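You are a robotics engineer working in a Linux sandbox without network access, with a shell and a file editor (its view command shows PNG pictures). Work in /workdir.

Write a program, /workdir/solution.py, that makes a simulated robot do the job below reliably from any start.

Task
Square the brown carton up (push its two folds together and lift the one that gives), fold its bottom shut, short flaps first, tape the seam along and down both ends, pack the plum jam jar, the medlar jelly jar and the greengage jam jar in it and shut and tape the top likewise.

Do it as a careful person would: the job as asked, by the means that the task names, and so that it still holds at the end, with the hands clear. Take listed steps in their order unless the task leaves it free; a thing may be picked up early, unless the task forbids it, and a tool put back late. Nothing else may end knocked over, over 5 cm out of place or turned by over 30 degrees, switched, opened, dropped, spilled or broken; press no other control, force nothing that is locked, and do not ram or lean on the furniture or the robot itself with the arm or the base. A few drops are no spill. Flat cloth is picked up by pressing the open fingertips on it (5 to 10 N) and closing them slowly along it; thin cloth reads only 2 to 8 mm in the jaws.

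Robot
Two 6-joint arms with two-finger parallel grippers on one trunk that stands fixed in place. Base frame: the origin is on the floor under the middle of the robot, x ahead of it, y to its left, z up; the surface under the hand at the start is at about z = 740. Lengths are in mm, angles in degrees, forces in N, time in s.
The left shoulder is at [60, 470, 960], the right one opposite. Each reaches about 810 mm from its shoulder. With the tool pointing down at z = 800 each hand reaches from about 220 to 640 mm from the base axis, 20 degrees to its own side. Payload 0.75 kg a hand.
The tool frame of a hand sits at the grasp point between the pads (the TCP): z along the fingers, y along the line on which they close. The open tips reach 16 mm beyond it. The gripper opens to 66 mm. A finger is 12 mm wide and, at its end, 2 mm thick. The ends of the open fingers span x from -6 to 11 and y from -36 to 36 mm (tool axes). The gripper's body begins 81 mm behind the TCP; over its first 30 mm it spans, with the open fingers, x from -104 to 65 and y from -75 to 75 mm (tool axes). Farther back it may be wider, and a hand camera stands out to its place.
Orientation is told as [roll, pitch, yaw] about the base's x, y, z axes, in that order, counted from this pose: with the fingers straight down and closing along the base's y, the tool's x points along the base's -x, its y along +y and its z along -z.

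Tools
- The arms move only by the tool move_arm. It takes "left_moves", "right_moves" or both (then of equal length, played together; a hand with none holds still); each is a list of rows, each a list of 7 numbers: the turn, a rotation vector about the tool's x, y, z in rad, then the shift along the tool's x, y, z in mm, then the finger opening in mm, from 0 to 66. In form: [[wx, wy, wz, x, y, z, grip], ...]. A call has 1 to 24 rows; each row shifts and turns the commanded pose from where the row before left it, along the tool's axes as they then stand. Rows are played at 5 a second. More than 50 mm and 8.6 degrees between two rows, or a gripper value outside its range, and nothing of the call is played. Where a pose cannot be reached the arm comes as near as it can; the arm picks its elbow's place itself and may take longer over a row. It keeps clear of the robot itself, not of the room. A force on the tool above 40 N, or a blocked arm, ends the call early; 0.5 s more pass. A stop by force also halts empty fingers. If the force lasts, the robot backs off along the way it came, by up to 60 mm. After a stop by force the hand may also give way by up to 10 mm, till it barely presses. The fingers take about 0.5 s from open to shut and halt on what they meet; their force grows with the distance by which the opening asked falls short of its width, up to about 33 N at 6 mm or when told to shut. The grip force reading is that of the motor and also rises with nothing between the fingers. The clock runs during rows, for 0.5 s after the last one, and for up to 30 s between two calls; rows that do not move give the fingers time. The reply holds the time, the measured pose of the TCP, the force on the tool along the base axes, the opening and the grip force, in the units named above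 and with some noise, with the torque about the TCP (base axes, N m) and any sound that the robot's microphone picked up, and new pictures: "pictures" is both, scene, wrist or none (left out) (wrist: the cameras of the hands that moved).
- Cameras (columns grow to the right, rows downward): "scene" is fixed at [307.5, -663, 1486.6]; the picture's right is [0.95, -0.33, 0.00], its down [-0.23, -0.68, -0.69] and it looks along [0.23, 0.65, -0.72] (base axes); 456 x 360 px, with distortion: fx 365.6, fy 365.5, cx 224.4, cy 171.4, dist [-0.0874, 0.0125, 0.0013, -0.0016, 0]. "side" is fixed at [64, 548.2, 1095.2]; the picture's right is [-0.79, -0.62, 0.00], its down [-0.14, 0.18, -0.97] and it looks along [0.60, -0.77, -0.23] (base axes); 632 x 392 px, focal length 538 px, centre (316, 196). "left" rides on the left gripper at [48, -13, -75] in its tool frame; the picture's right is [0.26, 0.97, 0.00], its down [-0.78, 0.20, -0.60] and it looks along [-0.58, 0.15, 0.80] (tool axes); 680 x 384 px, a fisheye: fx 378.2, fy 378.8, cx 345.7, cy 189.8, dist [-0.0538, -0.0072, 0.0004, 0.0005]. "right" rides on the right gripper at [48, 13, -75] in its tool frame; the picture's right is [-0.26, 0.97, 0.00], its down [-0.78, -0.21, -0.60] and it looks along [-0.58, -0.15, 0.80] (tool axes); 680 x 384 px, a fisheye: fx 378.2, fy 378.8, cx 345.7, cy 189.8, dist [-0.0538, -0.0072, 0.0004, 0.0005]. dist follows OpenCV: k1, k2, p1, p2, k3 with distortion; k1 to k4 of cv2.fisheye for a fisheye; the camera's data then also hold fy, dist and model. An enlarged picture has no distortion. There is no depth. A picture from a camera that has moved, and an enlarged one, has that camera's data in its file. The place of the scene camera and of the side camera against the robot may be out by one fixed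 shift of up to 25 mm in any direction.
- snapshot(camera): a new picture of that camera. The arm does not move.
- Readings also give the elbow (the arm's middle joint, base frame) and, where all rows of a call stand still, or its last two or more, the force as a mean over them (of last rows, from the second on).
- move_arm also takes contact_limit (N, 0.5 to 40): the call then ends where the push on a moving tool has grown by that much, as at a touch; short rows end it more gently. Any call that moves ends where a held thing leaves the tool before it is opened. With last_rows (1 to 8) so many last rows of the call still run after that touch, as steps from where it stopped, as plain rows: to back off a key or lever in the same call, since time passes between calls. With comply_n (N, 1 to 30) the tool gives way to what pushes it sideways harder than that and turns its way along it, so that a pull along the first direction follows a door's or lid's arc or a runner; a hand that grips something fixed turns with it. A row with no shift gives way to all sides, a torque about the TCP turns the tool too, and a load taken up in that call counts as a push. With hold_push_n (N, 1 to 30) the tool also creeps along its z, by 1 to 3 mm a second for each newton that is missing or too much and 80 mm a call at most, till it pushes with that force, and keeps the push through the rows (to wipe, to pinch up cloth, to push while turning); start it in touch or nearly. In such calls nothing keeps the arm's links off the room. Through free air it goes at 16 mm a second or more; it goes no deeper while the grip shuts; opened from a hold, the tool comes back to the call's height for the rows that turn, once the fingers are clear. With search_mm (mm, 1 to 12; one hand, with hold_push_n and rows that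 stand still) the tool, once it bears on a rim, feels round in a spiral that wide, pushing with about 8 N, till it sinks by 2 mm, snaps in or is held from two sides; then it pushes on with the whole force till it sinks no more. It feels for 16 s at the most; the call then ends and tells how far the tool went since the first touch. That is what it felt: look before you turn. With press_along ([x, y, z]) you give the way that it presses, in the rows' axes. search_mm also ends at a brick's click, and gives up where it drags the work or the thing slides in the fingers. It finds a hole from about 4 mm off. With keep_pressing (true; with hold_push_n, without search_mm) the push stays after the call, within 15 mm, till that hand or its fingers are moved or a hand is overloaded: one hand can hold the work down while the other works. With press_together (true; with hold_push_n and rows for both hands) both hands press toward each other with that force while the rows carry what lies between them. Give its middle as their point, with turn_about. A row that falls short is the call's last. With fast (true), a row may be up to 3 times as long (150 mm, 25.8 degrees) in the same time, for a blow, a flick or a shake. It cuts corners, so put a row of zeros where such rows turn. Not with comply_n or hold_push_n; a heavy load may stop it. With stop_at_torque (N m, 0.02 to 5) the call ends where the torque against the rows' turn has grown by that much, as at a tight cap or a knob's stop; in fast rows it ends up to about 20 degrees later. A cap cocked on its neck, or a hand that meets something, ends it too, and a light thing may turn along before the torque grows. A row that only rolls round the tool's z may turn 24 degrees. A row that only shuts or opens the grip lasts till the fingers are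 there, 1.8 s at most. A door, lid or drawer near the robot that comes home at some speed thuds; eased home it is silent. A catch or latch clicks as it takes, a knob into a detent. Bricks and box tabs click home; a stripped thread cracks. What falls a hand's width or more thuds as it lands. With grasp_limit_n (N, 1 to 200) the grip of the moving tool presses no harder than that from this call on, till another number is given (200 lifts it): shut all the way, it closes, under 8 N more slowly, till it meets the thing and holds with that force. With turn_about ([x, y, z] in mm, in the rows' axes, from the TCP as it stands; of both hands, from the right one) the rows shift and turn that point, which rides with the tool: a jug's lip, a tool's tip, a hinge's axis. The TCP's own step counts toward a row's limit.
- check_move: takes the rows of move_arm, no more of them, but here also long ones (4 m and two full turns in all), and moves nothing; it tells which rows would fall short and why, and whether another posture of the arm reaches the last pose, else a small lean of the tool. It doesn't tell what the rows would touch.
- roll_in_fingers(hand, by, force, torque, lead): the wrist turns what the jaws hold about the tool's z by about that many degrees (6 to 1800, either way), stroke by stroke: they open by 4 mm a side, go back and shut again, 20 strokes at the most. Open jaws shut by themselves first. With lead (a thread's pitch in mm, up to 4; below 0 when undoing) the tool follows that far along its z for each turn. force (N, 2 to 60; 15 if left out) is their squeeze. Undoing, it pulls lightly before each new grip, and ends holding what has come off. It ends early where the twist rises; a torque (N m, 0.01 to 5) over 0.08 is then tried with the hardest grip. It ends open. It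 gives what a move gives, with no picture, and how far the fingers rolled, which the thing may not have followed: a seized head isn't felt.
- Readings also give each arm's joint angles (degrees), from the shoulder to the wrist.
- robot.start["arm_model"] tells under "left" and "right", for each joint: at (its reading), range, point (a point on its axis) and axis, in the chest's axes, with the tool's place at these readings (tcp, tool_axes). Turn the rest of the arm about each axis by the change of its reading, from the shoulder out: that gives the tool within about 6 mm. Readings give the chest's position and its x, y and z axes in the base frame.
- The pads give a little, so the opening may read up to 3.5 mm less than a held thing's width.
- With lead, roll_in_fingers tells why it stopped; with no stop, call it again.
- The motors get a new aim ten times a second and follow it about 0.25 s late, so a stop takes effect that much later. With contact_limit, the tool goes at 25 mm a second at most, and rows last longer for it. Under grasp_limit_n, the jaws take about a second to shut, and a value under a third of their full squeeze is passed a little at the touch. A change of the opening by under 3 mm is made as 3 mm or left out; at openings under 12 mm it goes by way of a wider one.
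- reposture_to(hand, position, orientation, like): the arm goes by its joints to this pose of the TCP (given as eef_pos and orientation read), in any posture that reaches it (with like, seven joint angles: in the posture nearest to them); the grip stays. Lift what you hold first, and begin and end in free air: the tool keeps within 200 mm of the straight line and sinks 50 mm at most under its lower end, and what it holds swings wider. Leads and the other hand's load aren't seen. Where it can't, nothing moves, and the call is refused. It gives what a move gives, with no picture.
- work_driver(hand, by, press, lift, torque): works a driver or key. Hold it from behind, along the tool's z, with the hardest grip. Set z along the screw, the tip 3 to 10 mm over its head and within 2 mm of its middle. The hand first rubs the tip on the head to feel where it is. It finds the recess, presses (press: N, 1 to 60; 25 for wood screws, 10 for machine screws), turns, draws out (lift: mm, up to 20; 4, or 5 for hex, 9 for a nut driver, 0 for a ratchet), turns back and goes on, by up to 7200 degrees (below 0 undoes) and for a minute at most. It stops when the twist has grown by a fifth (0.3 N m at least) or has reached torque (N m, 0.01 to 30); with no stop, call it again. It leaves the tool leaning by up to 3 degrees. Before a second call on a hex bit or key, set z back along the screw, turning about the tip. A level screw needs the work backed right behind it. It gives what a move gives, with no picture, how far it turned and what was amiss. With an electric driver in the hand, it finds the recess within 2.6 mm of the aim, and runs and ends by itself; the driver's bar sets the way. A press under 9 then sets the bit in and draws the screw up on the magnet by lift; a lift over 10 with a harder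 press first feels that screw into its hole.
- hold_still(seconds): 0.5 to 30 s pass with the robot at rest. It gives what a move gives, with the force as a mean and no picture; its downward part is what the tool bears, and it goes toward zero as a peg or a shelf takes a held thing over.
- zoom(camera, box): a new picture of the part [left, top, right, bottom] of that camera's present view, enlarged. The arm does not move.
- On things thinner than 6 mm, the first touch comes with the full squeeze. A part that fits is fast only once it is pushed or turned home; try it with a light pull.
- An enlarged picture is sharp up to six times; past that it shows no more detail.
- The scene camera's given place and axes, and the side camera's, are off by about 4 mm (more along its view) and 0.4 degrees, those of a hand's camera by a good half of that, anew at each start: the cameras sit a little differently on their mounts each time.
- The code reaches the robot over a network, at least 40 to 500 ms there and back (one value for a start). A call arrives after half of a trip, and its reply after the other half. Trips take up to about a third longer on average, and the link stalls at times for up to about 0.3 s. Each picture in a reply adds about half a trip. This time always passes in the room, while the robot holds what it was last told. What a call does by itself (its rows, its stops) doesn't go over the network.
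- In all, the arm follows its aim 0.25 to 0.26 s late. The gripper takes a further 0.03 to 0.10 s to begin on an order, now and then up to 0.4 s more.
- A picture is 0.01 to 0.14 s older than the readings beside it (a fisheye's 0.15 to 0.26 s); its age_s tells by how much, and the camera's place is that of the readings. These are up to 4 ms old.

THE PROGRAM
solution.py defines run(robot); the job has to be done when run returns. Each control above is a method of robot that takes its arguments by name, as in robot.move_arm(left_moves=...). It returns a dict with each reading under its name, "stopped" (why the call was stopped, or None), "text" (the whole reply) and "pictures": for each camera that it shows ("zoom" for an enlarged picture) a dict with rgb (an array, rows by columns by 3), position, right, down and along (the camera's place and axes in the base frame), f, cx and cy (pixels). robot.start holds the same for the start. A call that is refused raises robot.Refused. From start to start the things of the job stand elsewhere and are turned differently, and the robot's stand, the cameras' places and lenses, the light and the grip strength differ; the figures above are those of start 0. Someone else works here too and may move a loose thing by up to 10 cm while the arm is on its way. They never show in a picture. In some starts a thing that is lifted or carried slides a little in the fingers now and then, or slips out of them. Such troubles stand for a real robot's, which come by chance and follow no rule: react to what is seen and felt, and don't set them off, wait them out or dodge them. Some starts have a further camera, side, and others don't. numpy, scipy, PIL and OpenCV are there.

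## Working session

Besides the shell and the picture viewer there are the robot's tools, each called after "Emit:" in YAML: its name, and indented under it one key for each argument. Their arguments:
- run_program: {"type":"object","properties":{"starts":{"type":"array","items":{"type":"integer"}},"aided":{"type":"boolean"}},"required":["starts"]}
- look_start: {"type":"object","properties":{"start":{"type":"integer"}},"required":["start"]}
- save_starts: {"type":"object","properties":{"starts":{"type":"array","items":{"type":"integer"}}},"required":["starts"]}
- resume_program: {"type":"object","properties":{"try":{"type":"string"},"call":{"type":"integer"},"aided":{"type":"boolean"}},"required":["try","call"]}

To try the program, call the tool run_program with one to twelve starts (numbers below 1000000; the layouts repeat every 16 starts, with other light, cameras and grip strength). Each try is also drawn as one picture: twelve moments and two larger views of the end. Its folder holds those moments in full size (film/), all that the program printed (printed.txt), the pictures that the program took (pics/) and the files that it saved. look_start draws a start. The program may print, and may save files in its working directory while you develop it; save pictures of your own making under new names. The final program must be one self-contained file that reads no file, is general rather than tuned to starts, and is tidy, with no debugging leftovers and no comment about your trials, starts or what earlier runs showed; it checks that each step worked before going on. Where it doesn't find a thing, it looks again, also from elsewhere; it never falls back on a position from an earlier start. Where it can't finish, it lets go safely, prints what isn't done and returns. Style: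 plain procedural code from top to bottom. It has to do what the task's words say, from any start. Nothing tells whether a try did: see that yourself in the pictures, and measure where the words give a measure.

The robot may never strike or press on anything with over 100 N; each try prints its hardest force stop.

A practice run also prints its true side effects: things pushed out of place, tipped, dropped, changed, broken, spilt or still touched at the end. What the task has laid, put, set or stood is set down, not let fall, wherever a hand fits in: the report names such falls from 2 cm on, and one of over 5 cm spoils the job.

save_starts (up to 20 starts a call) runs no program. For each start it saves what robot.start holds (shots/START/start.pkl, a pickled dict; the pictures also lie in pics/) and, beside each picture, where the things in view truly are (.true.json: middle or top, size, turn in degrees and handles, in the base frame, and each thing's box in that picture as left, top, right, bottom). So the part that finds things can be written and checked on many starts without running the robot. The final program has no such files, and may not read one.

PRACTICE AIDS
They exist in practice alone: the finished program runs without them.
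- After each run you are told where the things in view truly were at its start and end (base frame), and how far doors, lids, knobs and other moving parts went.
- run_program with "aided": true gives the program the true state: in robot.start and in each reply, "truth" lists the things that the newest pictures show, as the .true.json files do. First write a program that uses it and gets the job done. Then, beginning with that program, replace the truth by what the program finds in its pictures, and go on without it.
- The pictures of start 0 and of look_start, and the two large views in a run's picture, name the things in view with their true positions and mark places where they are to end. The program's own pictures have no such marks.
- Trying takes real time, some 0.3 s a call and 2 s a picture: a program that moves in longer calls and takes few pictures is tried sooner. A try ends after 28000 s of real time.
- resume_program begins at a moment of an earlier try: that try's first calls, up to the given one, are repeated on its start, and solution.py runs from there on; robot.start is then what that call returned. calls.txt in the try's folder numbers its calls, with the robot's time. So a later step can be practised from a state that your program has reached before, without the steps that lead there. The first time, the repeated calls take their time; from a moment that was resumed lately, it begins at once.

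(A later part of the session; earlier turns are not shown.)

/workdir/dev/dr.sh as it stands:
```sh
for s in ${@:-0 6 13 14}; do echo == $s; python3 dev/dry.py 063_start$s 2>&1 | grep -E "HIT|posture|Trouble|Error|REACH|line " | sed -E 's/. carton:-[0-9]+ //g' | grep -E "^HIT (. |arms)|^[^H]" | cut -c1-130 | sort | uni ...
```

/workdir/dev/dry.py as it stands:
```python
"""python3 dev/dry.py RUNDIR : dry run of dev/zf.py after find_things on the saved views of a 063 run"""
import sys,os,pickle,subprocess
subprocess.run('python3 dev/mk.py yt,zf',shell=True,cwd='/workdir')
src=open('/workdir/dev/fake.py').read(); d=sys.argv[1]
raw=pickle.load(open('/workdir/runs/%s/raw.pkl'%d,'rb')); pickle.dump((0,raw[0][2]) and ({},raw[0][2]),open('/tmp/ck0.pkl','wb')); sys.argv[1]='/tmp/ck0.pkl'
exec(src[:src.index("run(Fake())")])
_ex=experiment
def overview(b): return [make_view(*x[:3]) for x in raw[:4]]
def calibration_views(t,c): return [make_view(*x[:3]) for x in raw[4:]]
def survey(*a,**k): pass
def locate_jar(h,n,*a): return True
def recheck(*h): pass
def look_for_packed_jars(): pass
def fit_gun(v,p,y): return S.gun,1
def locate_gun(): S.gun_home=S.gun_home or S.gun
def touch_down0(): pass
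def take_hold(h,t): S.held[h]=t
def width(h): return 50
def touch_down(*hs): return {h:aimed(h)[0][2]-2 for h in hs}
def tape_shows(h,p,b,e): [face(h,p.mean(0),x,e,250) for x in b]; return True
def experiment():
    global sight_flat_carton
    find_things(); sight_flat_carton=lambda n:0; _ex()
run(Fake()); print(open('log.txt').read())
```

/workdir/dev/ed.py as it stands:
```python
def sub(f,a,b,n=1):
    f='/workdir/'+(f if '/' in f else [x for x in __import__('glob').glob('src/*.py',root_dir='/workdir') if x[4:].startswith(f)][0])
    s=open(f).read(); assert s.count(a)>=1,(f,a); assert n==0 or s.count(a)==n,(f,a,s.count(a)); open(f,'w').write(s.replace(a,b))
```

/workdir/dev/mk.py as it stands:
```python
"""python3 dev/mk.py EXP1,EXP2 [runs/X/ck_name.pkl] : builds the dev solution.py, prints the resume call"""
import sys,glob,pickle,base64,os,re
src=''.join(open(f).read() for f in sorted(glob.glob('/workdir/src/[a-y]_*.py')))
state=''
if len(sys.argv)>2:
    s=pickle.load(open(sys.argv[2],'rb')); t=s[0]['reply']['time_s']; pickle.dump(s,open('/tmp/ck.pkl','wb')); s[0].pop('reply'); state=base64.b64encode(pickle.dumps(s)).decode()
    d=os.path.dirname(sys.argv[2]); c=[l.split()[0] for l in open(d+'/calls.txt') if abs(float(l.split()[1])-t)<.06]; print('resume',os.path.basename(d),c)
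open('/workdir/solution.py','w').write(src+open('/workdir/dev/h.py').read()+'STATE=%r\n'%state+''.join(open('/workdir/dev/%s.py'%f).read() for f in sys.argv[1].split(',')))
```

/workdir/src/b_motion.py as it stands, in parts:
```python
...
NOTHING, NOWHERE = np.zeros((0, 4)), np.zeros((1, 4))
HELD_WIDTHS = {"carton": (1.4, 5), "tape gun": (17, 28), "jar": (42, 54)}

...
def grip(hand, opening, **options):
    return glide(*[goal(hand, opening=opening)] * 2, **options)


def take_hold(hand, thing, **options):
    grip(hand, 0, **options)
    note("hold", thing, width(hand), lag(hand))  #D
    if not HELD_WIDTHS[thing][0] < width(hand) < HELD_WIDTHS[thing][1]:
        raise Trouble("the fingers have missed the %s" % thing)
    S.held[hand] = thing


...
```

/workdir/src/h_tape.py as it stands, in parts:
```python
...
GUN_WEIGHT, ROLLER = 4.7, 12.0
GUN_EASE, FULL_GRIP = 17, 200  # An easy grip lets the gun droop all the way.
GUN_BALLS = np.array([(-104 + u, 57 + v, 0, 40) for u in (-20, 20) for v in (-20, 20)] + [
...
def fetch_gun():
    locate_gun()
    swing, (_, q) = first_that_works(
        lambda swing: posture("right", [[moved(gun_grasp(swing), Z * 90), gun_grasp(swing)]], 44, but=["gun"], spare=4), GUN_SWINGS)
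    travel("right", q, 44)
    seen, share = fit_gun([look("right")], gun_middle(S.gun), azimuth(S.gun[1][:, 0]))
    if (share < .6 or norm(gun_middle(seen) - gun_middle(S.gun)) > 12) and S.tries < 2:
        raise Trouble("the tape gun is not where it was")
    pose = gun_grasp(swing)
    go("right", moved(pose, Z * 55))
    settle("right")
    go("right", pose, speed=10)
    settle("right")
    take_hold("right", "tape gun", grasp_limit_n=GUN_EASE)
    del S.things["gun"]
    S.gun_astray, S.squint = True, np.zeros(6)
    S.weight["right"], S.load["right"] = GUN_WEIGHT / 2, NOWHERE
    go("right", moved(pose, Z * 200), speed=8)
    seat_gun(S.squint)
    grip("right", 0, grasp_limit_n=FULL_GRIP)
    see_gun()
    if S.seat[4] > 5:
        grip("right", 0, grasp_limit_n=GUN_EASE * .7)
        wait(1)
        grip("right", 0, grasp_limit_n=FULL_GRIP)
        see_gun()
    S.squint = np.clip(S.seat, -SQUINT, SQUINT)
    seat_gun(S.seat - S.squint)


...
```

```bash
cd /workdir; cat dev/fake.py dev/zf.py dev/h.py dev/yt.py; ls runs | tail -20
```

```text
"""dry run of the dev solution.py from the checkpoint last built in: kinematics only"""
import sys,os,pickle
src=open('/workdir/solution.py').read(); os.makedirs('/tmp/fk',exist_ok=True); os.chdir('/tmp/fk')
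exec(compile(src,'solution.py','exec')); D.fake=True
r0=pickle.load(open(sys.argv[1] if len(sys.argv)>1 else '/tmp/ck.pkl','rb')); r0=r0[0]['reply'] if 'reply' in r0[0] else r0[1]
class Fake:
    Refused=KeyboardInterrupt
    def __init__(s): s.n=0; s.first=True; s.start=r0
    def reply(s):
        r=dict(r0,text='',stopped=None,pictures={})
        for h in HANDS:
            p,R=links(h,S.aim[h])[:2]; r[h+'_eef_pos']=p; r[h+'_orientation']=Rotation.from_matrix(R@TOOL_DOWN).as_euler('xyz',degrees=True); r[h+'_joint angles']=np.insert(S.aim[h],2,0); r[h+'_gripper_width']=S.opening[h]
        return r
    def move_arm(s,**k): return s.reply()
    snapshot=zoom=hold_still=move_arm
    def reposture_to(s,hand,like,**k): S.aim[hand]=np.delete(like,2); return s.reply()
_play=play
def play(track,**o):
    w={}
    for st in track:
        q={h:st[h][:2] if h in st else (S.aim[h],S.opening[h]) for h in HANDS}; B={h:arm_balls(h,*q[h]) for h in HANDS}; g={'arms':ball_gap(*B.values())-6}
        for h in st:
            b=B[h][18:40]; g[h[0]+' fixed']=block_gap(b,FIXED)-6
            for n,bl in S.things.items(): g[h[0]+' '+n]=block_gap(b,bl)-2
        for k,v in g.items(): w[k]=min(w.get(k,0),round(float(v)))
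    w={k:v for k,v in w.items() if v<0}
    if w:
        f=sys._getframe(1)
        while f.f_code.co_name in('glide','shift','grip','settle','travel','go','force_through'): f=f.f_back
        note('HIT',w,src.split('\n')[f.f_lineno-1].strip()[:60])
    return _play(track,**o)
def look(name): return None
def fit_carton(views,box,*a,**k): return box,1
if 'fake_hooks' in globals(): fake_hooks()
run(Fake()); print(open('log.txt').read())
def experiment():
    for w,s in STEPS[1:]:
        if w=='stand it bottom up': upend(); S.box.middle+=vec(20,30,0)
        if w=='tape its bottom': S.box.middle+=vec(-10,-25,0)
        s()

# ---------------------------------------------------------------- dev harness
import sys, pickle, builtins, base64, traceback, time
from PIL import Image
_log = open('log.txt', 'w')
def _f(a):
    if isinstance(a, dict): return ' '.join('%s:%s' % (k if not isinstance(k, tuple) else k[0][0] + 'tb'[k[1] < 0], _f(v)) for k, v in a.items())
    if isinstance(a, (list, tuple, np.ndarray)): return '(' + ' '.join(_f(x) for x in a) + ')'
    if isinstance(a, (float, np.floating)): return ('%.2f' % a).rstrip('0').rstrip('.') if abs(a) < 1 else ('%.1f' % a).replace('.0', '') if abs(a) < 20 else '%.0f' % a
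    return str(a)
def note(*a): builtins.print(*[_f(x) for x in a], file=_log, flush=True)
D = SimpleNamespace(last={}, raw=[], n=0, T={}, flaps={}, square=2., fake=False)
def shot(cam, name):
    r = S.robot.snapshot(camera=cam); D.n += 1
    for t in r.get('truth') or []: D.T[t['name']] = t
    if not D.fake: Image.fromarray(r['pictures'][cam]['rgb']).save('%02d_%s.png' % (D.n, name))
    return r
def true_box(T):
    for n, t in T.items():
        w = n.split()
        if n.endswith('wall'): D.square = 180 - t['now'] if 'back' in n else t['now']
        if n.endswith('flap'): D.flaps[w[2], 1 if w[3] == 'top' else -1] = t['now']
    box = carton(np.zeros(3), np.eye(3), D.square, D.flaps); a = []; b = []
    for n, t in T.items():
        w = n.split()
        if n == 'brown carton' or n.endswith('wall'): a.append(wall_frame(box, w[2] if len(w) > 2 else 'front')[0]); b.append(t['centre'])
        if n.endswith('flap'):
            k = w[2], 1 if w[3] == 'top' else -1; H = hinge(box, *k); a += [H[0], on_flap(H, D.flaps[k], 35.3, -CARD / 2)]; b += [t['pivot'], t['centre']]
    if len(a) < 4: return None
    a = np.array(a); b = np.array(b); R = Rotation.align_vectors(b - b.mean(0), a - a.mean(0))[0].as_matrix()
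    return carton(b.mean(0) - R @ a.mean(0), R, D.square, D.flaps)
def show(box): return 'C', np.round(box.middle), 'yaw', azimuth(box.axes[:, 0]), 'up', np.round(box.axes[:, 1] * 57.3), 'sq', box.square, {k: round(v) for k, v in box.flaps.items() if abs(v) > 2.5}
def truth(tag, cams=('side',), hands=HANDS):
    if D.fake: return getattr(S, 'box', None)
    D.T = {} if cams else dict(D.last)
    for c in cams:
        try: shot(c, tag)
        except S.robot.Refused: shot('scene', tag)
    box = true_box(D.T)
    note(tag, *(show(box) if box else ()), *[x for h in hands for x in (h[0].upper(), np.round(lag(h)), np.round(S.reply[h + '_ft_force']), round(width(h)))])
    return box
def zoom_at(cam, P, rad, name):
    if D.fake: return
    r = S.robot.snapshot(camera=cam); v = make_view(cam, r['pictures'][cam], S.reply); u = project(v, P); k = v.focal[0] * rad / norm(P - v.position); H, W = v.rgb.shape[:2]
    r = S.robot.zoom(camera=cam, box=[int(b) for b in (max(0, u[0] - k * W / H), max(0, u[1] - k), min(W, u[0] + k * W / H), min(H, u[1] + k))]); D.n += 1
    Image.fromarray(r['pictures']['zoom']['rgb']).save('%02d_%s.png' % (D.n, name))
def checkpoint(name):
    S.ck=name; wait(.5); name=str(name); note('CK', name, 't', str(S.reply['time_s']))
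    pickle.dump(({k: v for k, v in vars(S).items() if k != 'robot'}, D.flaps, D.square), open('ck_%s.pkl' % name, 'wb'))
def keep(name, obj):
    if not D.fake: pickle.dump(obj, open(name + '.pkl', 'wb'))
_play0=play; SERVO=[]
def play(track, **o):
    r=_play0(track, **o); who=sys._getframe(1).f_code.co_name
    if r: SERVO.extend((who,h,S.aim[h],S.lead[h],S.trim[h].copy(),S.joints[h],S.reply[h+'_ft_force'],S.push[h],S.reply[h+'_wrist_torque'],S.command[h]) for h in track[0])
    return r
def look(name):
    wait(.5); r=S.robot.snapshot(camera=name); v=make_view(name,r['pictures'][name],S.reply); D.n+=1
    D.last={**(D.last if D.n-getattr(D,'lastn',0)==1 else {}),**{t['name']:t for t in r.get('truth') or []}}; D.lastn=D.n
    keep('v%03d'%D.n,(name,r['pictures'][name],{k:x for k,x in S.reply.items() if k not in('pictures','truth')},r.get('truth'),S.errors,getattr(S,'box',None),sys._getframe(1).f_code.co_name))
    return v
def resumed():
    if not STATE: return 0
    s, D.flaps, D.square = pickle.loads(base64.b64decode(STATE)); vars(S).update(s); take(S.robot.start); return S.ck
_run=run
def run(robot):
    try:
        if 'experiment' in globals(): begin(robot); S.tries=0; resumed(); experiment()
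        else: _run(robot)
    except Exception: note(*[l.strip() for l in traceback.format_exc().split('\n') if l.strip(' ~^')][-9:]) if not D.fake else traceback.print_exc()
    keep('servo',SERVO)
OFF=vec(5,-1.5,0)
def roller_truth():
    if D.fake or (aimed('right')[0]-S.box.middle)@seam()[0]>-235 or S.push['right']@seam()[0]<1: return
    D.T={}; shot('side','t')
    if 'red tape gun' not in D.T: shot('scene','t')
    t=D.T.get('red tape gun'); b=true_box(D.T)
    if not t or not b: return
    c,h=np.array(t['centre']),np.array(t['handles'][0]); p,R=where('right'); O0,G0=held_gun(S.seat,twist_of(R,S.push['right'])); O0=p+R@O0; G0=R@G0
    def f(x):
        G=turn(x)@G0; return np.r_[(G@vec(93.4,17,0)-(c-h)),np.degrees(np.arccos(G[2,2]))-t['tilt'],x*.02]
    G=turn(least_squares(f,np.zeros(3)).x)@G0; r=c-G@vec(-138.5,50.5,-1)
    a=unit(level(b.axes[:,0])); a=a*np.sign(a@heading(-20)); B=np.array([a,Z,np.cross(a,Z)]); u,v,w=(B@G).T
    note('   TRUE roller',np.round(B@(r-b.middle-Z*49.75)),'e',np.degrees(np.arctan2(-u[1],u[0])),'axis',np.degrees(w[:2]),'model err',np.round(B@(O0-S.box.middle-r+b.middle)),'box',np.round(B@(b.middle-S.box.middle)),wrap(azimuth(a)-azimuth(seam()[0])))
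def fake_hooks():
    global see_gun
    see_gun=lambda:1
065_start13
065_start2
065_start6
066_start0
066_start12
066_start13
066_start3
066_start6
066_start9
067_start0
068_start0
069_start9
070_start0
070_start13
070_start17
070_start20
070_start23
070_start27
070_start6
070_start9
```

```bash
cd /workdir; cat > /tmp/e.py <<'E'
exec(open('/workdir/dev/ed.py').read())
sub('b_','''def take_hold(hand, thing, **options):
    grip(hand, 0, **options)''','''def take_hold(hand, thing, squeeze=FULL_GRIP):
    grip(hand, 0, grasp_limit_n=squeeze)''')
sub('b_','''HELD_WIDTHS = {''','''FULL_GRIP = 200
HELD_WIDTHS = {''')
sub('h_','''GUN_EASE, FULL_GRIP = 17, 200  # An''','''GUN_EASE = 17  # An''')
sub('h_','''"tape gun", grasp_limit_n=GUN_EASE)''','''"tape gun", GUN_EASE)''')
E
python3 /tmp/e.py; sed -i 's/def take_hold(h,t)/def take_hold(h,t,*a)/' dev/dry.py; sed -i "s/r\[h+'_gripper_width'\]=S.opening\[h\]/r[h+'_gripper_width']=S.opening[h]; r[h+'_grip_force']=0/" dev/fake.py; ls runs | grep 063; time bash dev/dr.sh
```

```text
063_start0
063_start13
063_start14
063_start6
== 0
      1 posture right 23 0 (22 14.7 87 42 48 -59)
      1 posture left 23 2 (21 44 118 -63 -74 -1.4)
      1 posture left 19.7 0 (48 42 63 39 48 123)
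      1 posture left 17.8 0 (48 39 55 -145 -57 -50)
== 6
      1 posture right 25 0 (-8.1 15 112 2.4 51 170)
      1 posture right 10.7 0 (24 11.9 91 40 44 -60)
      1 posture right 1.4 0 (-6.8 17 89 2.4 72 168)
      1 posture right 1.3 0 (-6.8 17 89 2.4 72 168)
      1 posture left 19.7 0 (50 39 69 34 45 124)
      1 posture left 18 0 (50 36 61 -151 -54 -48)
      1 HIT r fixed:-2 travel(hand, joints_for(hand, both(steps[0], 30)[hand][0], f
      1 HIT r fixed:-2 glide(both((end, *last)), both((end + Z * 5, *last), 30), sp
== 13
      1 posture right 25 0 (-8.6 2.2 110 2.9 66 -170)
      1 posture right 24 0 (23 14.8 86 40 46 -58)
      1 posture left 23 2 (21 44 118 -66 -73 -3.8)
      1 posture left 19.7 0 (48 41 64 36 48 120)
      1 posture left 17.8 0 (48 39 56 -148 -57 -53)
== 14
      1 posture right 23 0 (23 14.4 88 37 48 -56)
      1 posture left 23 2 (21 44 118 -63 -72 -0.91)
      1 posture left 19.7 0 (48 41 64 39 49 123)
      1 posture left 17.8 0 (48 38 56 -145 -55 -50)
real	1m7.099s
user	1m6.575s
sys	0m1.314s
```

```bash
cd /workdir; cat src/d_looking.py src/d_start.py src/d_up.py
```

```text
# ---------------------------------------------------------------- looking

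def begin(robot):
    S.robot, S.things, S.jars, S.packed, S.maybe = robot, {}, {}, [], []
    S.box, S.doubted, S.held = None, STILL, {h: None for h in HANDS}
    S.gun_home, S.gun_astray = None, False
    S.errors, S.load = {h: np.zeros((3, 6)) for h in HANDS}, {h: NOTHING for h in HANDS}
    S.weight, S.point = {h: 0 for h in HANDS}, {h: STILL for h in HANDS}
    S.aim, S.command, S.lead, S.trim, S.push, S.unsure = {}, {}, {}, {}, {}, {}
    take(robot.start)
    S.opening = {h: min(max(width(h), 0), 66) for h in HANDS}
    for hand in HANDS:
        start_afresh(hand)


def look(name):
    wait(.5)
    return make_view(name, S.robot.snapshot(camera=name)["pictures"][name], S.reply)


def camera_pose(hand, target, toward, elevation, distance, roll=0):
    """The pose at which a hand's camera faces a target from a level direction."""
    s = SIDE[hand]
    along = -toward * cos(elevation) - Z * sin(elevation)
    R = turn(along * roll) @ tool_axes(along, np.cross(along, Z)) @ tool_axes(vec(-.58, .15 * s, .8), vec(.26 * s, .97, 0)).T
    return target - along * distance - R @ (vec(48, -13 * s, -75) - TCP_TO_TIP), R


def face(hand, target, bearing, elevation, distance):
    """Takes a hand to where its camera faces a target, as nearly from the given side as it can."""
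    best, blocks = (-1e9, None), obstacles()
    for swing in (0, -20, 20, -45, 45):
        for rise in (0, 12, -12):
            for roll in range(0, 360, 30):
                pose = camera_pose(hand, target, heading(bearing + swing), min(elevation + rise, 88), distance, roll)
                q, room = joints_for(hand, pose, 1)
                score = -abs(swing) - abs(rise) - .1 * np.abs(q - S.aim[hand]).sum()
                if room > 8 and score > best[0] and clearance(hand, q, 66, blocks) > 25:
                    best = score, q
    if best[1] is None:
        raise Trouble("the %s hand finds no place to look from" % hand)
    travel(hand, best[1], 66)


def put_carton(box):
    S.box, S.things["carton"] = box, panels(box)


def fit_carton(views, box, doubt, flaps=None):
    """Fits a carton on the table to the views.

    doubt is in mm; flaps gives the doubt in the angles of those that may have moved.
    """
    flaps = flaps or {}

    def shaped(x):
        angles = {**box.flaps, **{key: box.flaps.get(key, 0) + a for key, a in zip(flaps, x[7:])}}
        rise = 0 if standing(box) else WIDTH / 2 * (sin(box.square + x[6]) - sin(box.square))
        return carton(box.middle + x[:3] + Z * rise, turn(x[3:6]) @ box.axes, box.square + x[6], angles)

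    def model(view, x):
        return view, brown_part(shaped(x))

    spread = vec(doubt, doubt, 2, 1, 1, doubt / 2, doubt / 3, *flaps.values())
    scales = [s for s in (32, 24, 16, 10, 6, 4, 2.5, 1.5, 1.5) if s < 1.5 * max([doubt, *flaps.values()]) + 3]
    x, _, share = fit_outline(views, model, spread, scales)
    return shaped(x), share


def survey(doubt=8, flap_doubt=6):
    """Looks at the carton with both hands and brings its model up to date. S.maybe lists shapes that it may have instead."""
    views, first = [], S.box

    def fit(shape, doubt):
        return fit_carton(views, shape, doubt, {(wall, upper_end(shape)): flap_doubt for wall in WALLS if standing(shape)})

    def sought(shape):
        yaw = azimuth(shape.axes[:, 0])
        place, found, _ = search(views, carton_marks(shape), shape.middle, 160, yaw + np.arange(-40, 41, 4), 5)
        return carton(place + Z * shape.middle[2], turn(Z * (found - yaw)) @ shape.axes, shape.square, shape.flaps)

    for bearing, elevation, distance, enough in ((100, 55, 330, .8), (140, 62, 430, .78), (120, 72, 470, .7))[not standing(first):]:
        for hand in HANDS:
            face(hand, first.middle + Z * 40 * standing(first), SIDE[hand] * bearing, elevation, distance)
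        views += [look(hand) for hand in HANDS]
        box, share = fit(first, doubt)
        for shape in (first, *S.maybe):
            if share < .9:
                box, share = max((box, share), fit(sought(shape), 14), key=lambda found: found[1])
        note("survey", share, *show(box))  #D
        if share > enough:
            S.maybe = []
            put_carton(box)
            truth("  is", (), ())  #D
            return
    raise Trouble("the carton does not look as it should")


def recheck(*hands):
    """A last look before the hands touch the carton. A doubt that a survey has since cleared is not raised again."""
    box, share = fit_carton([look(hand) for hand in hands], S.box, 6)
    off = norm(box.middle - S.box.middle) + 1.5 * norm(turn_of(box.axes @ S.box.axes.T))
    note("recheck", sys._getframe(1).f_code.co_name, share, off)  #D
    if (share < .6 or off > 11) and norm(S.box.middle - S.doubted) > 5:
        S.doubted = S.box.middle
        raise Trouble("the carton is not where it was")


# ---------------------------------------------------------------- finding the things

# Till they are found, low things may lie anywhere, and the leaflet may stand anywhere at the back.
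UNSEEN = [(vec(500, 0, TABLE), np.eye(3), vec(500, 900, 75)), (vec(760, -150, TABLE), np.eye(3), vec(250, 500, 270))]
OVERVIEW = {"left": ((430, 0), (430, 300)), "right": ((430, -170), (430, -480))}


def varied_postures(hand, target, count):
    """Joint angles, as unlike one another as can be, at which a hand's camera faces a target."""
    distance = max(380, norm(level(target - SHOULDER[hand])) - 260)
    q, room = map(np.array, zip(*[joints_for(hand, camera_pose(hand, target, heading(bearing), elevation, distance, roll), 1)
                                  for bearing in range(0, 360, 30) for elevation in (45, 60, 80) for roll in range(0, 360, 30)]))
    q = q[(room > 12) & (q[:, 4] > 25) & (np.abs(q[:, 3]) < 110)]
    q = q[clearance(hand, q, 66, obstacles()) > 35]
    chosen = [q[norm(q - S.aim[hand]).argmin()]]
    while len(chosen) < count:
        chosen.append(q[norm((q[:, None] - chosen) * vec(2, 2, 2, 1.5, 1.5, .6)).min(1).argmax()])
    for k in range(1, count):
        chosen[k:] = sorted(chosen[k:], key=lambda c: np.abs((c - chosen[k - 1]) / PACE).max())
    return chosen


def overview(bearing):
    views = []
    for hand in HANDS:
        for x, y in OVERVIEW[hand]:
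            face(hand, vec(x, y, TABLE), 180 - SIDE[hand] * bearing, 72, 420)
            views.append(look(hand))
        rest(hand)
    return views


def calibration_views(target, count):
    views = []
    for hand in HANDS:
        for q in varied_postures(hand, target, count):
            travel(hand, q, 66)
            views.append(look(hand))
        rest(hand)
    return views


def sight_flat_carton(count):
    """Calibrates both arms on the flat carton. Returns the views."""
    views = calibration_views(S.box.middle, count)
    place, yaw, _ = search(views, carton_marks(S.box), S.box.middle, 140, azimuth(S.box.axes[:, 0]) + np.arange(-30, 31, 3), 6)
    before = S.errors
    place, agreeing = calibrate(views, vec(*place[:2], yaw))
    note("calibrated", place, agreeing, *[S.errors[h][0] for h in HANDS])  #D
    if agreeing < count - 2:
        S.errors = before
        raise Trouble("the views of the flat carton do not agree")
    put_carton(flat_carton(*place))
    return list(map(placed, views))


def slot_light(views, box):
    """How light the flat carton is where the slots between its upper flaps should be, the darker half of it."""
    slots = box.middle + np.array([(-30, s * v, 6) for v in range(60, 115, 6) for s in (1, -1)]) @ box.axes.T
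    found = [sample(v.light, project(v, slots))[sample(v.clear, project(v, slots)) > .99] for v in views]
    return np.mean(np.concatenate(found))


def find_things():
    S.things = {"unseen": UNSEEN}
    views = overview((0, 30, -25)[S.tries % 3])
    place, yaw, score = search(views, carton_marks(flat_carton(0, 0, 0)), vec(400, -120, 0), 280, range(-160, 20, 3), 6)
    if score < .3:
        raise Trouble("the carton is not to be seen")
    put_carton(flat_carton(*place[:2], yaw))
    views = sight_flat_carton(6 + S.tries) + list(map(placed, views))
    put_carton(min((flat_carton(*S.box.middle[:2], azimuth(S.box.axes[:, 0]) + t) for t in (0, 180)), key=lambda box: slot_light(views, box)))
    jars = {name: search(views, jar_marks(name), vec(450, 150, 0), 330) for name in JARS}
    gun = search(views, GUN_MARKS, vec(440, -480, 0), 260, range(0, 360, 4))
    leaflet = search(views, LEAFLET_MARKS, vec(650, -150, 0), 240, range(-30, 31, 2), 5)
    note(jars, gun, leaflet)  #D
    if min(found[2] for found in (gun, leaflet, *jars.values())) < .3:
        raise Trouble("a jar, the tape gun or the leaflet is not to be seen")
    del S.things["unseen"]
    for name, found in jars.items():
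        put_jar(name, jar_at(found[0]))
    put_gun(gun_at(*gun[0][:2], gun[1]))
    W = turn(Z * leaflet[1])
    axes = W @ tool_axes(LEAFLET_SLOPE, X)
    S.things["leaflet"] = [(leaflet[0] + Z * TABLE + axes @ vec(20, 0, LEAFLET_LENGTH / 2), axes, vec(20, LEAFLET_WIDTH / 2 + 8, LEAFLET_LENGTH / 2))]
    S.back = leaflet[0][0] - LEAFLET_WIDTH / 2 * abs(W[0, 1])
    S.parking = [foot for foot in PARKING if shows(views, "other", ring(foot, 45)).mean() < -.1]


# ---------------------------------------------------------------- setting the carton up

def drag_carton(spots, place, swing):
    """Slides the lying carton to a place and turns it, under the fingertips of the hands that press on its spots."""
    box = S.box
    steps = [(level(box.middle) + (place - level(box.middle)) * t, swing * t) for t in np.linspace(0, 1, 7)]
    flattened = WIDTH * sin(box.square) * (box.square < 60)
    axes, surface = {}, {hand: TABLE + 10 + WIDTH * sin(box.square) - flattened for hand in spots}

    def pose(hand, tool, middle, angle, height=0):
        return middle + turn(Z * angle) @ spots[hand] + Z * (surface[hand] + height), tool

    def all_at(step, height=0, force=0):
        return {hand: (pose(hand, axes[hand], *step, height), 30, -Z * force) for hand in spots}

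    rest(OTHER[next(iter(spots))])
    for hand in spots:
        outward = unit(level(SHOULDER[hand] - box.middle))
        choices = [leaning(outward, 9, heading(camera * -SIDE[hand])) for camera in range(0, 181, 30)]
        ways = [[pose(hand, tool, *steps[0], flattened + 55)] + [pose(hand, tool, *step) for step in steps[::2]] for tool in choices]
        number, q = posture(hand, ways, 30, but=["carton"], spare=4)
        axes[hand] = choices[number]
        travel(hand, q, 30)
    glide(all_at(steps[0], flattened + 10))
    settle(*spots)
    glide(all_at(steps[0], 6), speed=5)
    surface.update(touch_down(*spots))
    force_through(*[all_at(step, 0, 8) for step in steps + steps[-1:] * 2], speed=8)
    truth("dragged")  #D
    slacken(*spots)
    glide(all_at(steps[-1], 5), all_at(steps[-1], flattened + 55))
    put_carton(flat_carton(*place[:2], azimuth(box.axes[:, 0]) + swing))
    S.maybe = lying_shapes()
    survey()


def lying_shapes():
    return [flat_carton(*S.box.middle[:2], azimuth(S.box.axes[:, 0]), square) for square in (90, 70, 45, 20, 2)]


def centre_carton():
    """Brings the lying carton between the arms, with the fold that gives on the right."""
    place = vec(np.clip(S.back - 132, 350, 405), -55, 0)
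    for _ in range(9):
        box, swing = S.box, wrap(-90 - azimuth(S.box.axes[:, 0]))
        off = norm((box.middle - place) * vec(1, .5, 0))
        if off < 10 and abs(swing) < 4 or box.square > 15 and off < 55 and abs(swing) < 15:
            return
        if off > 40 or abs(swing) < 4:
            drag_carton({"right": box.axes @ vec(45, 20, 0)}, place, 0)
        else:
            swing = np.clip(swing, -45, 45)
            spot = heading(90 - swing / 2)
            spot = spot * min(125, 1 / np.abs(spot @ box.axes / vec(150, 98, 1)).max())
            drag_carton({"left": spot, "right": -spot}, place, swing)
    raise Trouble("the flat carton does not slide")


def place_flat_carton():
    survey()
    centre_carton()
    sight_flat_carton(8 + S.tries)


def open_carton(tilt, force):
    """The left fingertips back one fold, while the right ones push the other and lift it till the walls have gone past square."""
    box = S.box
    along, up = unit(level(box.axes[:, 0])), unit(level(box.axes[:, 1]))
    pivot = level(wall_frame(box, "front")[0]) + along * LENGTH / 2 + Z * (TABLE + CARD)
    lifting, first = leaning(along, tilt, along), box.square if box.square > 8 else 2
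    raised = {"left": 0, "right": 0}

    def backer(gap, height=0, push=STILL):
        return goal("left", (pivot - along * (LENGTH + 1 + gap) + Z * (raised["left"] + height - 2), backing), 0, push)

    def lifter(angle, gap=0, height=0, push=STILL):
        """At first the tips' upper corners bear on the fold; later their ends lie on the wall's outer edge."""
        edge = CARD * (angle > 90 - tilt)
        spot = pivot + (along * cos(angle) + Z * sin(angle)) * WIDTH + (along * sin(angle) - Z * cos(angle)) * edge
        return goal("right", (spot + lifting[:, 0] * (6 - edge) + along * gap + Z * (raised["right"] + height), lifting), 50, push)

    def squeeze(angle, share=1.0, down=0):
        push = -(along * cos(angle / 2.4) + Z * sin(angle / 2.4)) * np.interp(angle, (20, 60), (force, 7)) * share
        return lifter(angle, 0, 0, push - Z * down) | backer(0, 0, -level(push) - Z * 5)

    def span():
        return norm(where("right")[0] - where("left")[0])

    def diagonal(angle):
        return norm(X * LENGTH + heading(angle) * WIDTH)

    def withdraw():
        slacken(*HANDS)
        glide({hand: (moved(aimed(hand), Z * 3 - along * SIDE[hand] * 20), None, STILL) for hand in HANDS}, speed=6)
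        glide({hand: (moved(aimed(hand), Z * 70), None, None) for hand in HANDS})

    ways = []
    for camera in (up, -up):
        backing = leaning(-along, 49, camera)
        ways.append([backer(30, 70)["left"][0], backer(0)["left"][0]])
    number, q = posture("left", ways, 0, but=["carton"])
    backing = ways[number][0][1]
    travel("left", q, 0)
    way = [step["right"][0] for step in (lifter(first, 25, 60), lifter(first), lifter(70), lifter(138))]
    travel("right", posture("right", [way], 50, but=["carton"], other=NOWHERE)[1], 50)
    recheck(*HANDS)
    glide(backer(8, 14) | lifter(first, 8, 14), speed=10)
    settle(*HANDS)
    glide(backer(7, 2) | lifter(first, 7, 2 * (first == 2)), speed=4)
    for hand, height in touch_down(*HANDS[:1 + (first == 2)]).items():
        raised[hand] = height - (backer(0) | lifter(first))[hand][0][0][2]
    if max(map(abs, raised.values())) > 7:
        return withdraw()
    down = 4 * (first == 2)
    glide(squeeze(first, .2, down), squeeze(first, 1, down), squeeze(first), speed=3)
    truth("squeezed")  #D
    slack = span() - diagonal(first)
    for angle in [angle for angle in (6, 10, 15, 22, 30, 40, 52, 65, 80, 92, 102, 110) if angle > first]:
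        glide(squeeze(angle), speed=5)
        correct("right", vec(7, 3, 3, 4, 6, 4), .7, along * cos(angle) + Z * sin(angle))
        behind = span() - slack - diagonal(angle)
        note(angle, "behind", behind)  #D
        angle in (15, 80, 110) and truth("opening")  #D
        if behind < -20:
            return withdraw()
        if angle == 30 and behind > 6.5:
            slacken("right")
            glide(squeeze(15), squeeze(first), squeeze(first, 0), speed=6)
            return withdraw()
    slacken("right")
    press = -Z * 9 - along * 3
    glide(lifter(114, 0, 0, press), speed=4)
    glide(lifter(122, 0, 0, press) | backer(45, 4), speed=6)
    glide(backer(170, 130))
    truth("left out")  #D
    glide(lifter(130, 0, 0, press), lifter(139, 0, 0, press * 1.2), lifter(139), speed=4)
    truth("overbent")  #D
    glide(lifter(120), lifter(105), lifter(92, 10, 5), lifter(88, 30, 5), speed=8)
    shift("right", Z * 70 + along * 20)
    put_carton(flat_carton(*(pivot - along * (LENGTH / 2 + 20))[:2], azimuth(along), 90))


def square_up():
    for tilt, force in ((39, 21), (43, 23), (36, 25), (41, 28), (45, 26)):
        if S.box.square > 78:
            return
        centre_carton()
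        open_carton(tilt, force)
        S.maybe = lying_shapes()
        survey(20)
    if S.box.square < 78:
        raise Trouble("the carton does not square up")


def upend():
    """Takes the lying carton by a short bottom flap and stands it on its top flaps."""
    box, place = S.box, work_place()
    along, up = unit(level(box.axes[:, 0])), unit(level(box.axes[:, 1]))
    swing, start = wrap(WORK_BEARING - azimuth(along)), level(box.middle)

    def grasp(pitch, height, radius, back=0):
        axes = tool_axes(up * cos(pitch) - Z * sin(pitch), -Z)
        return on_flap(hinge(box, "left", -1), 0, radius, -CARD / 2) + Z * height - axes[:, 2] * back, axes

    def motion(tip, yaw, lift, detour=0):
        W = turn(Z * swing * yaw) @ turn(-along * tip)
        height = TABLE + (WIDTH / 2 + CARD) * cos(tip) + (48 + FLAP) * sin(tip) + lift
        return start + (place - start) * tip / 90 + Y * detour + Z * height, W

    def carrying(pose, step):
        middle, W = motion(*step)
        return middle + W @ (pose[0] - box.middle), W @ pose[1]

    def way(detour):
        return [(90 * min(1.3 * t, 1), t * t, 25 + 20 * min(2 * t, 1), detour * sin(180 * t)) for t in np.linspace(0, 1, 13)] + [(90, 1, 25)]

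    def plan(detour):
        ways = [[moved(grasp(*hold, 50), Z * 30), grasp(*hold)] + [carrying(grasp(*hold), step) for step in way(detour)] for hold in holds]
        return posture("left", ways, 30, but=["carton"], other=NOWHERE, spare=6)

    holds = ((42, 5, 48), (48, 8, 52), (55, 1, 53))
    detour, (number, q) = first_that_works(plan, range(0, 151, 30))
    hold, steps = holds[number], way(detour)
    rest("right")
    travel("left", q, 30)
    recheck("left")
    go("left", moved(grasp(*hold, 36), Z * 8))
    settle("left")
    go("left", grasp(*hold), speed=8)
    settle("left")
    take_hold("left", "carton")
    middle, W = motion(90, 1, 0)
    stood = carton(middle, W @ box.axes, box.square, box.flaps)
    S.maybe = [stood]
    S.weight["left"], S.load["left"] = .7, np.r_[grasp(*hold)[1].T @ (box.middle - grasp(*hold)[0]), 70][None]
    go("left", *[carrying(grasp(*hold), step) for step in steps], speed=12, spin=4)
    settle("left")
    truth("upended")  #D
    go("left", carrying(grasp(*hold), (90, 1, -2)), speed=3)
    let_go("left", 30)
    go("left", carrying(grasp(*hold, 70), (90, 1, 0)), speed=10)
    put_carton(stood)
    S.maybe = [box]
    survey(15)
```

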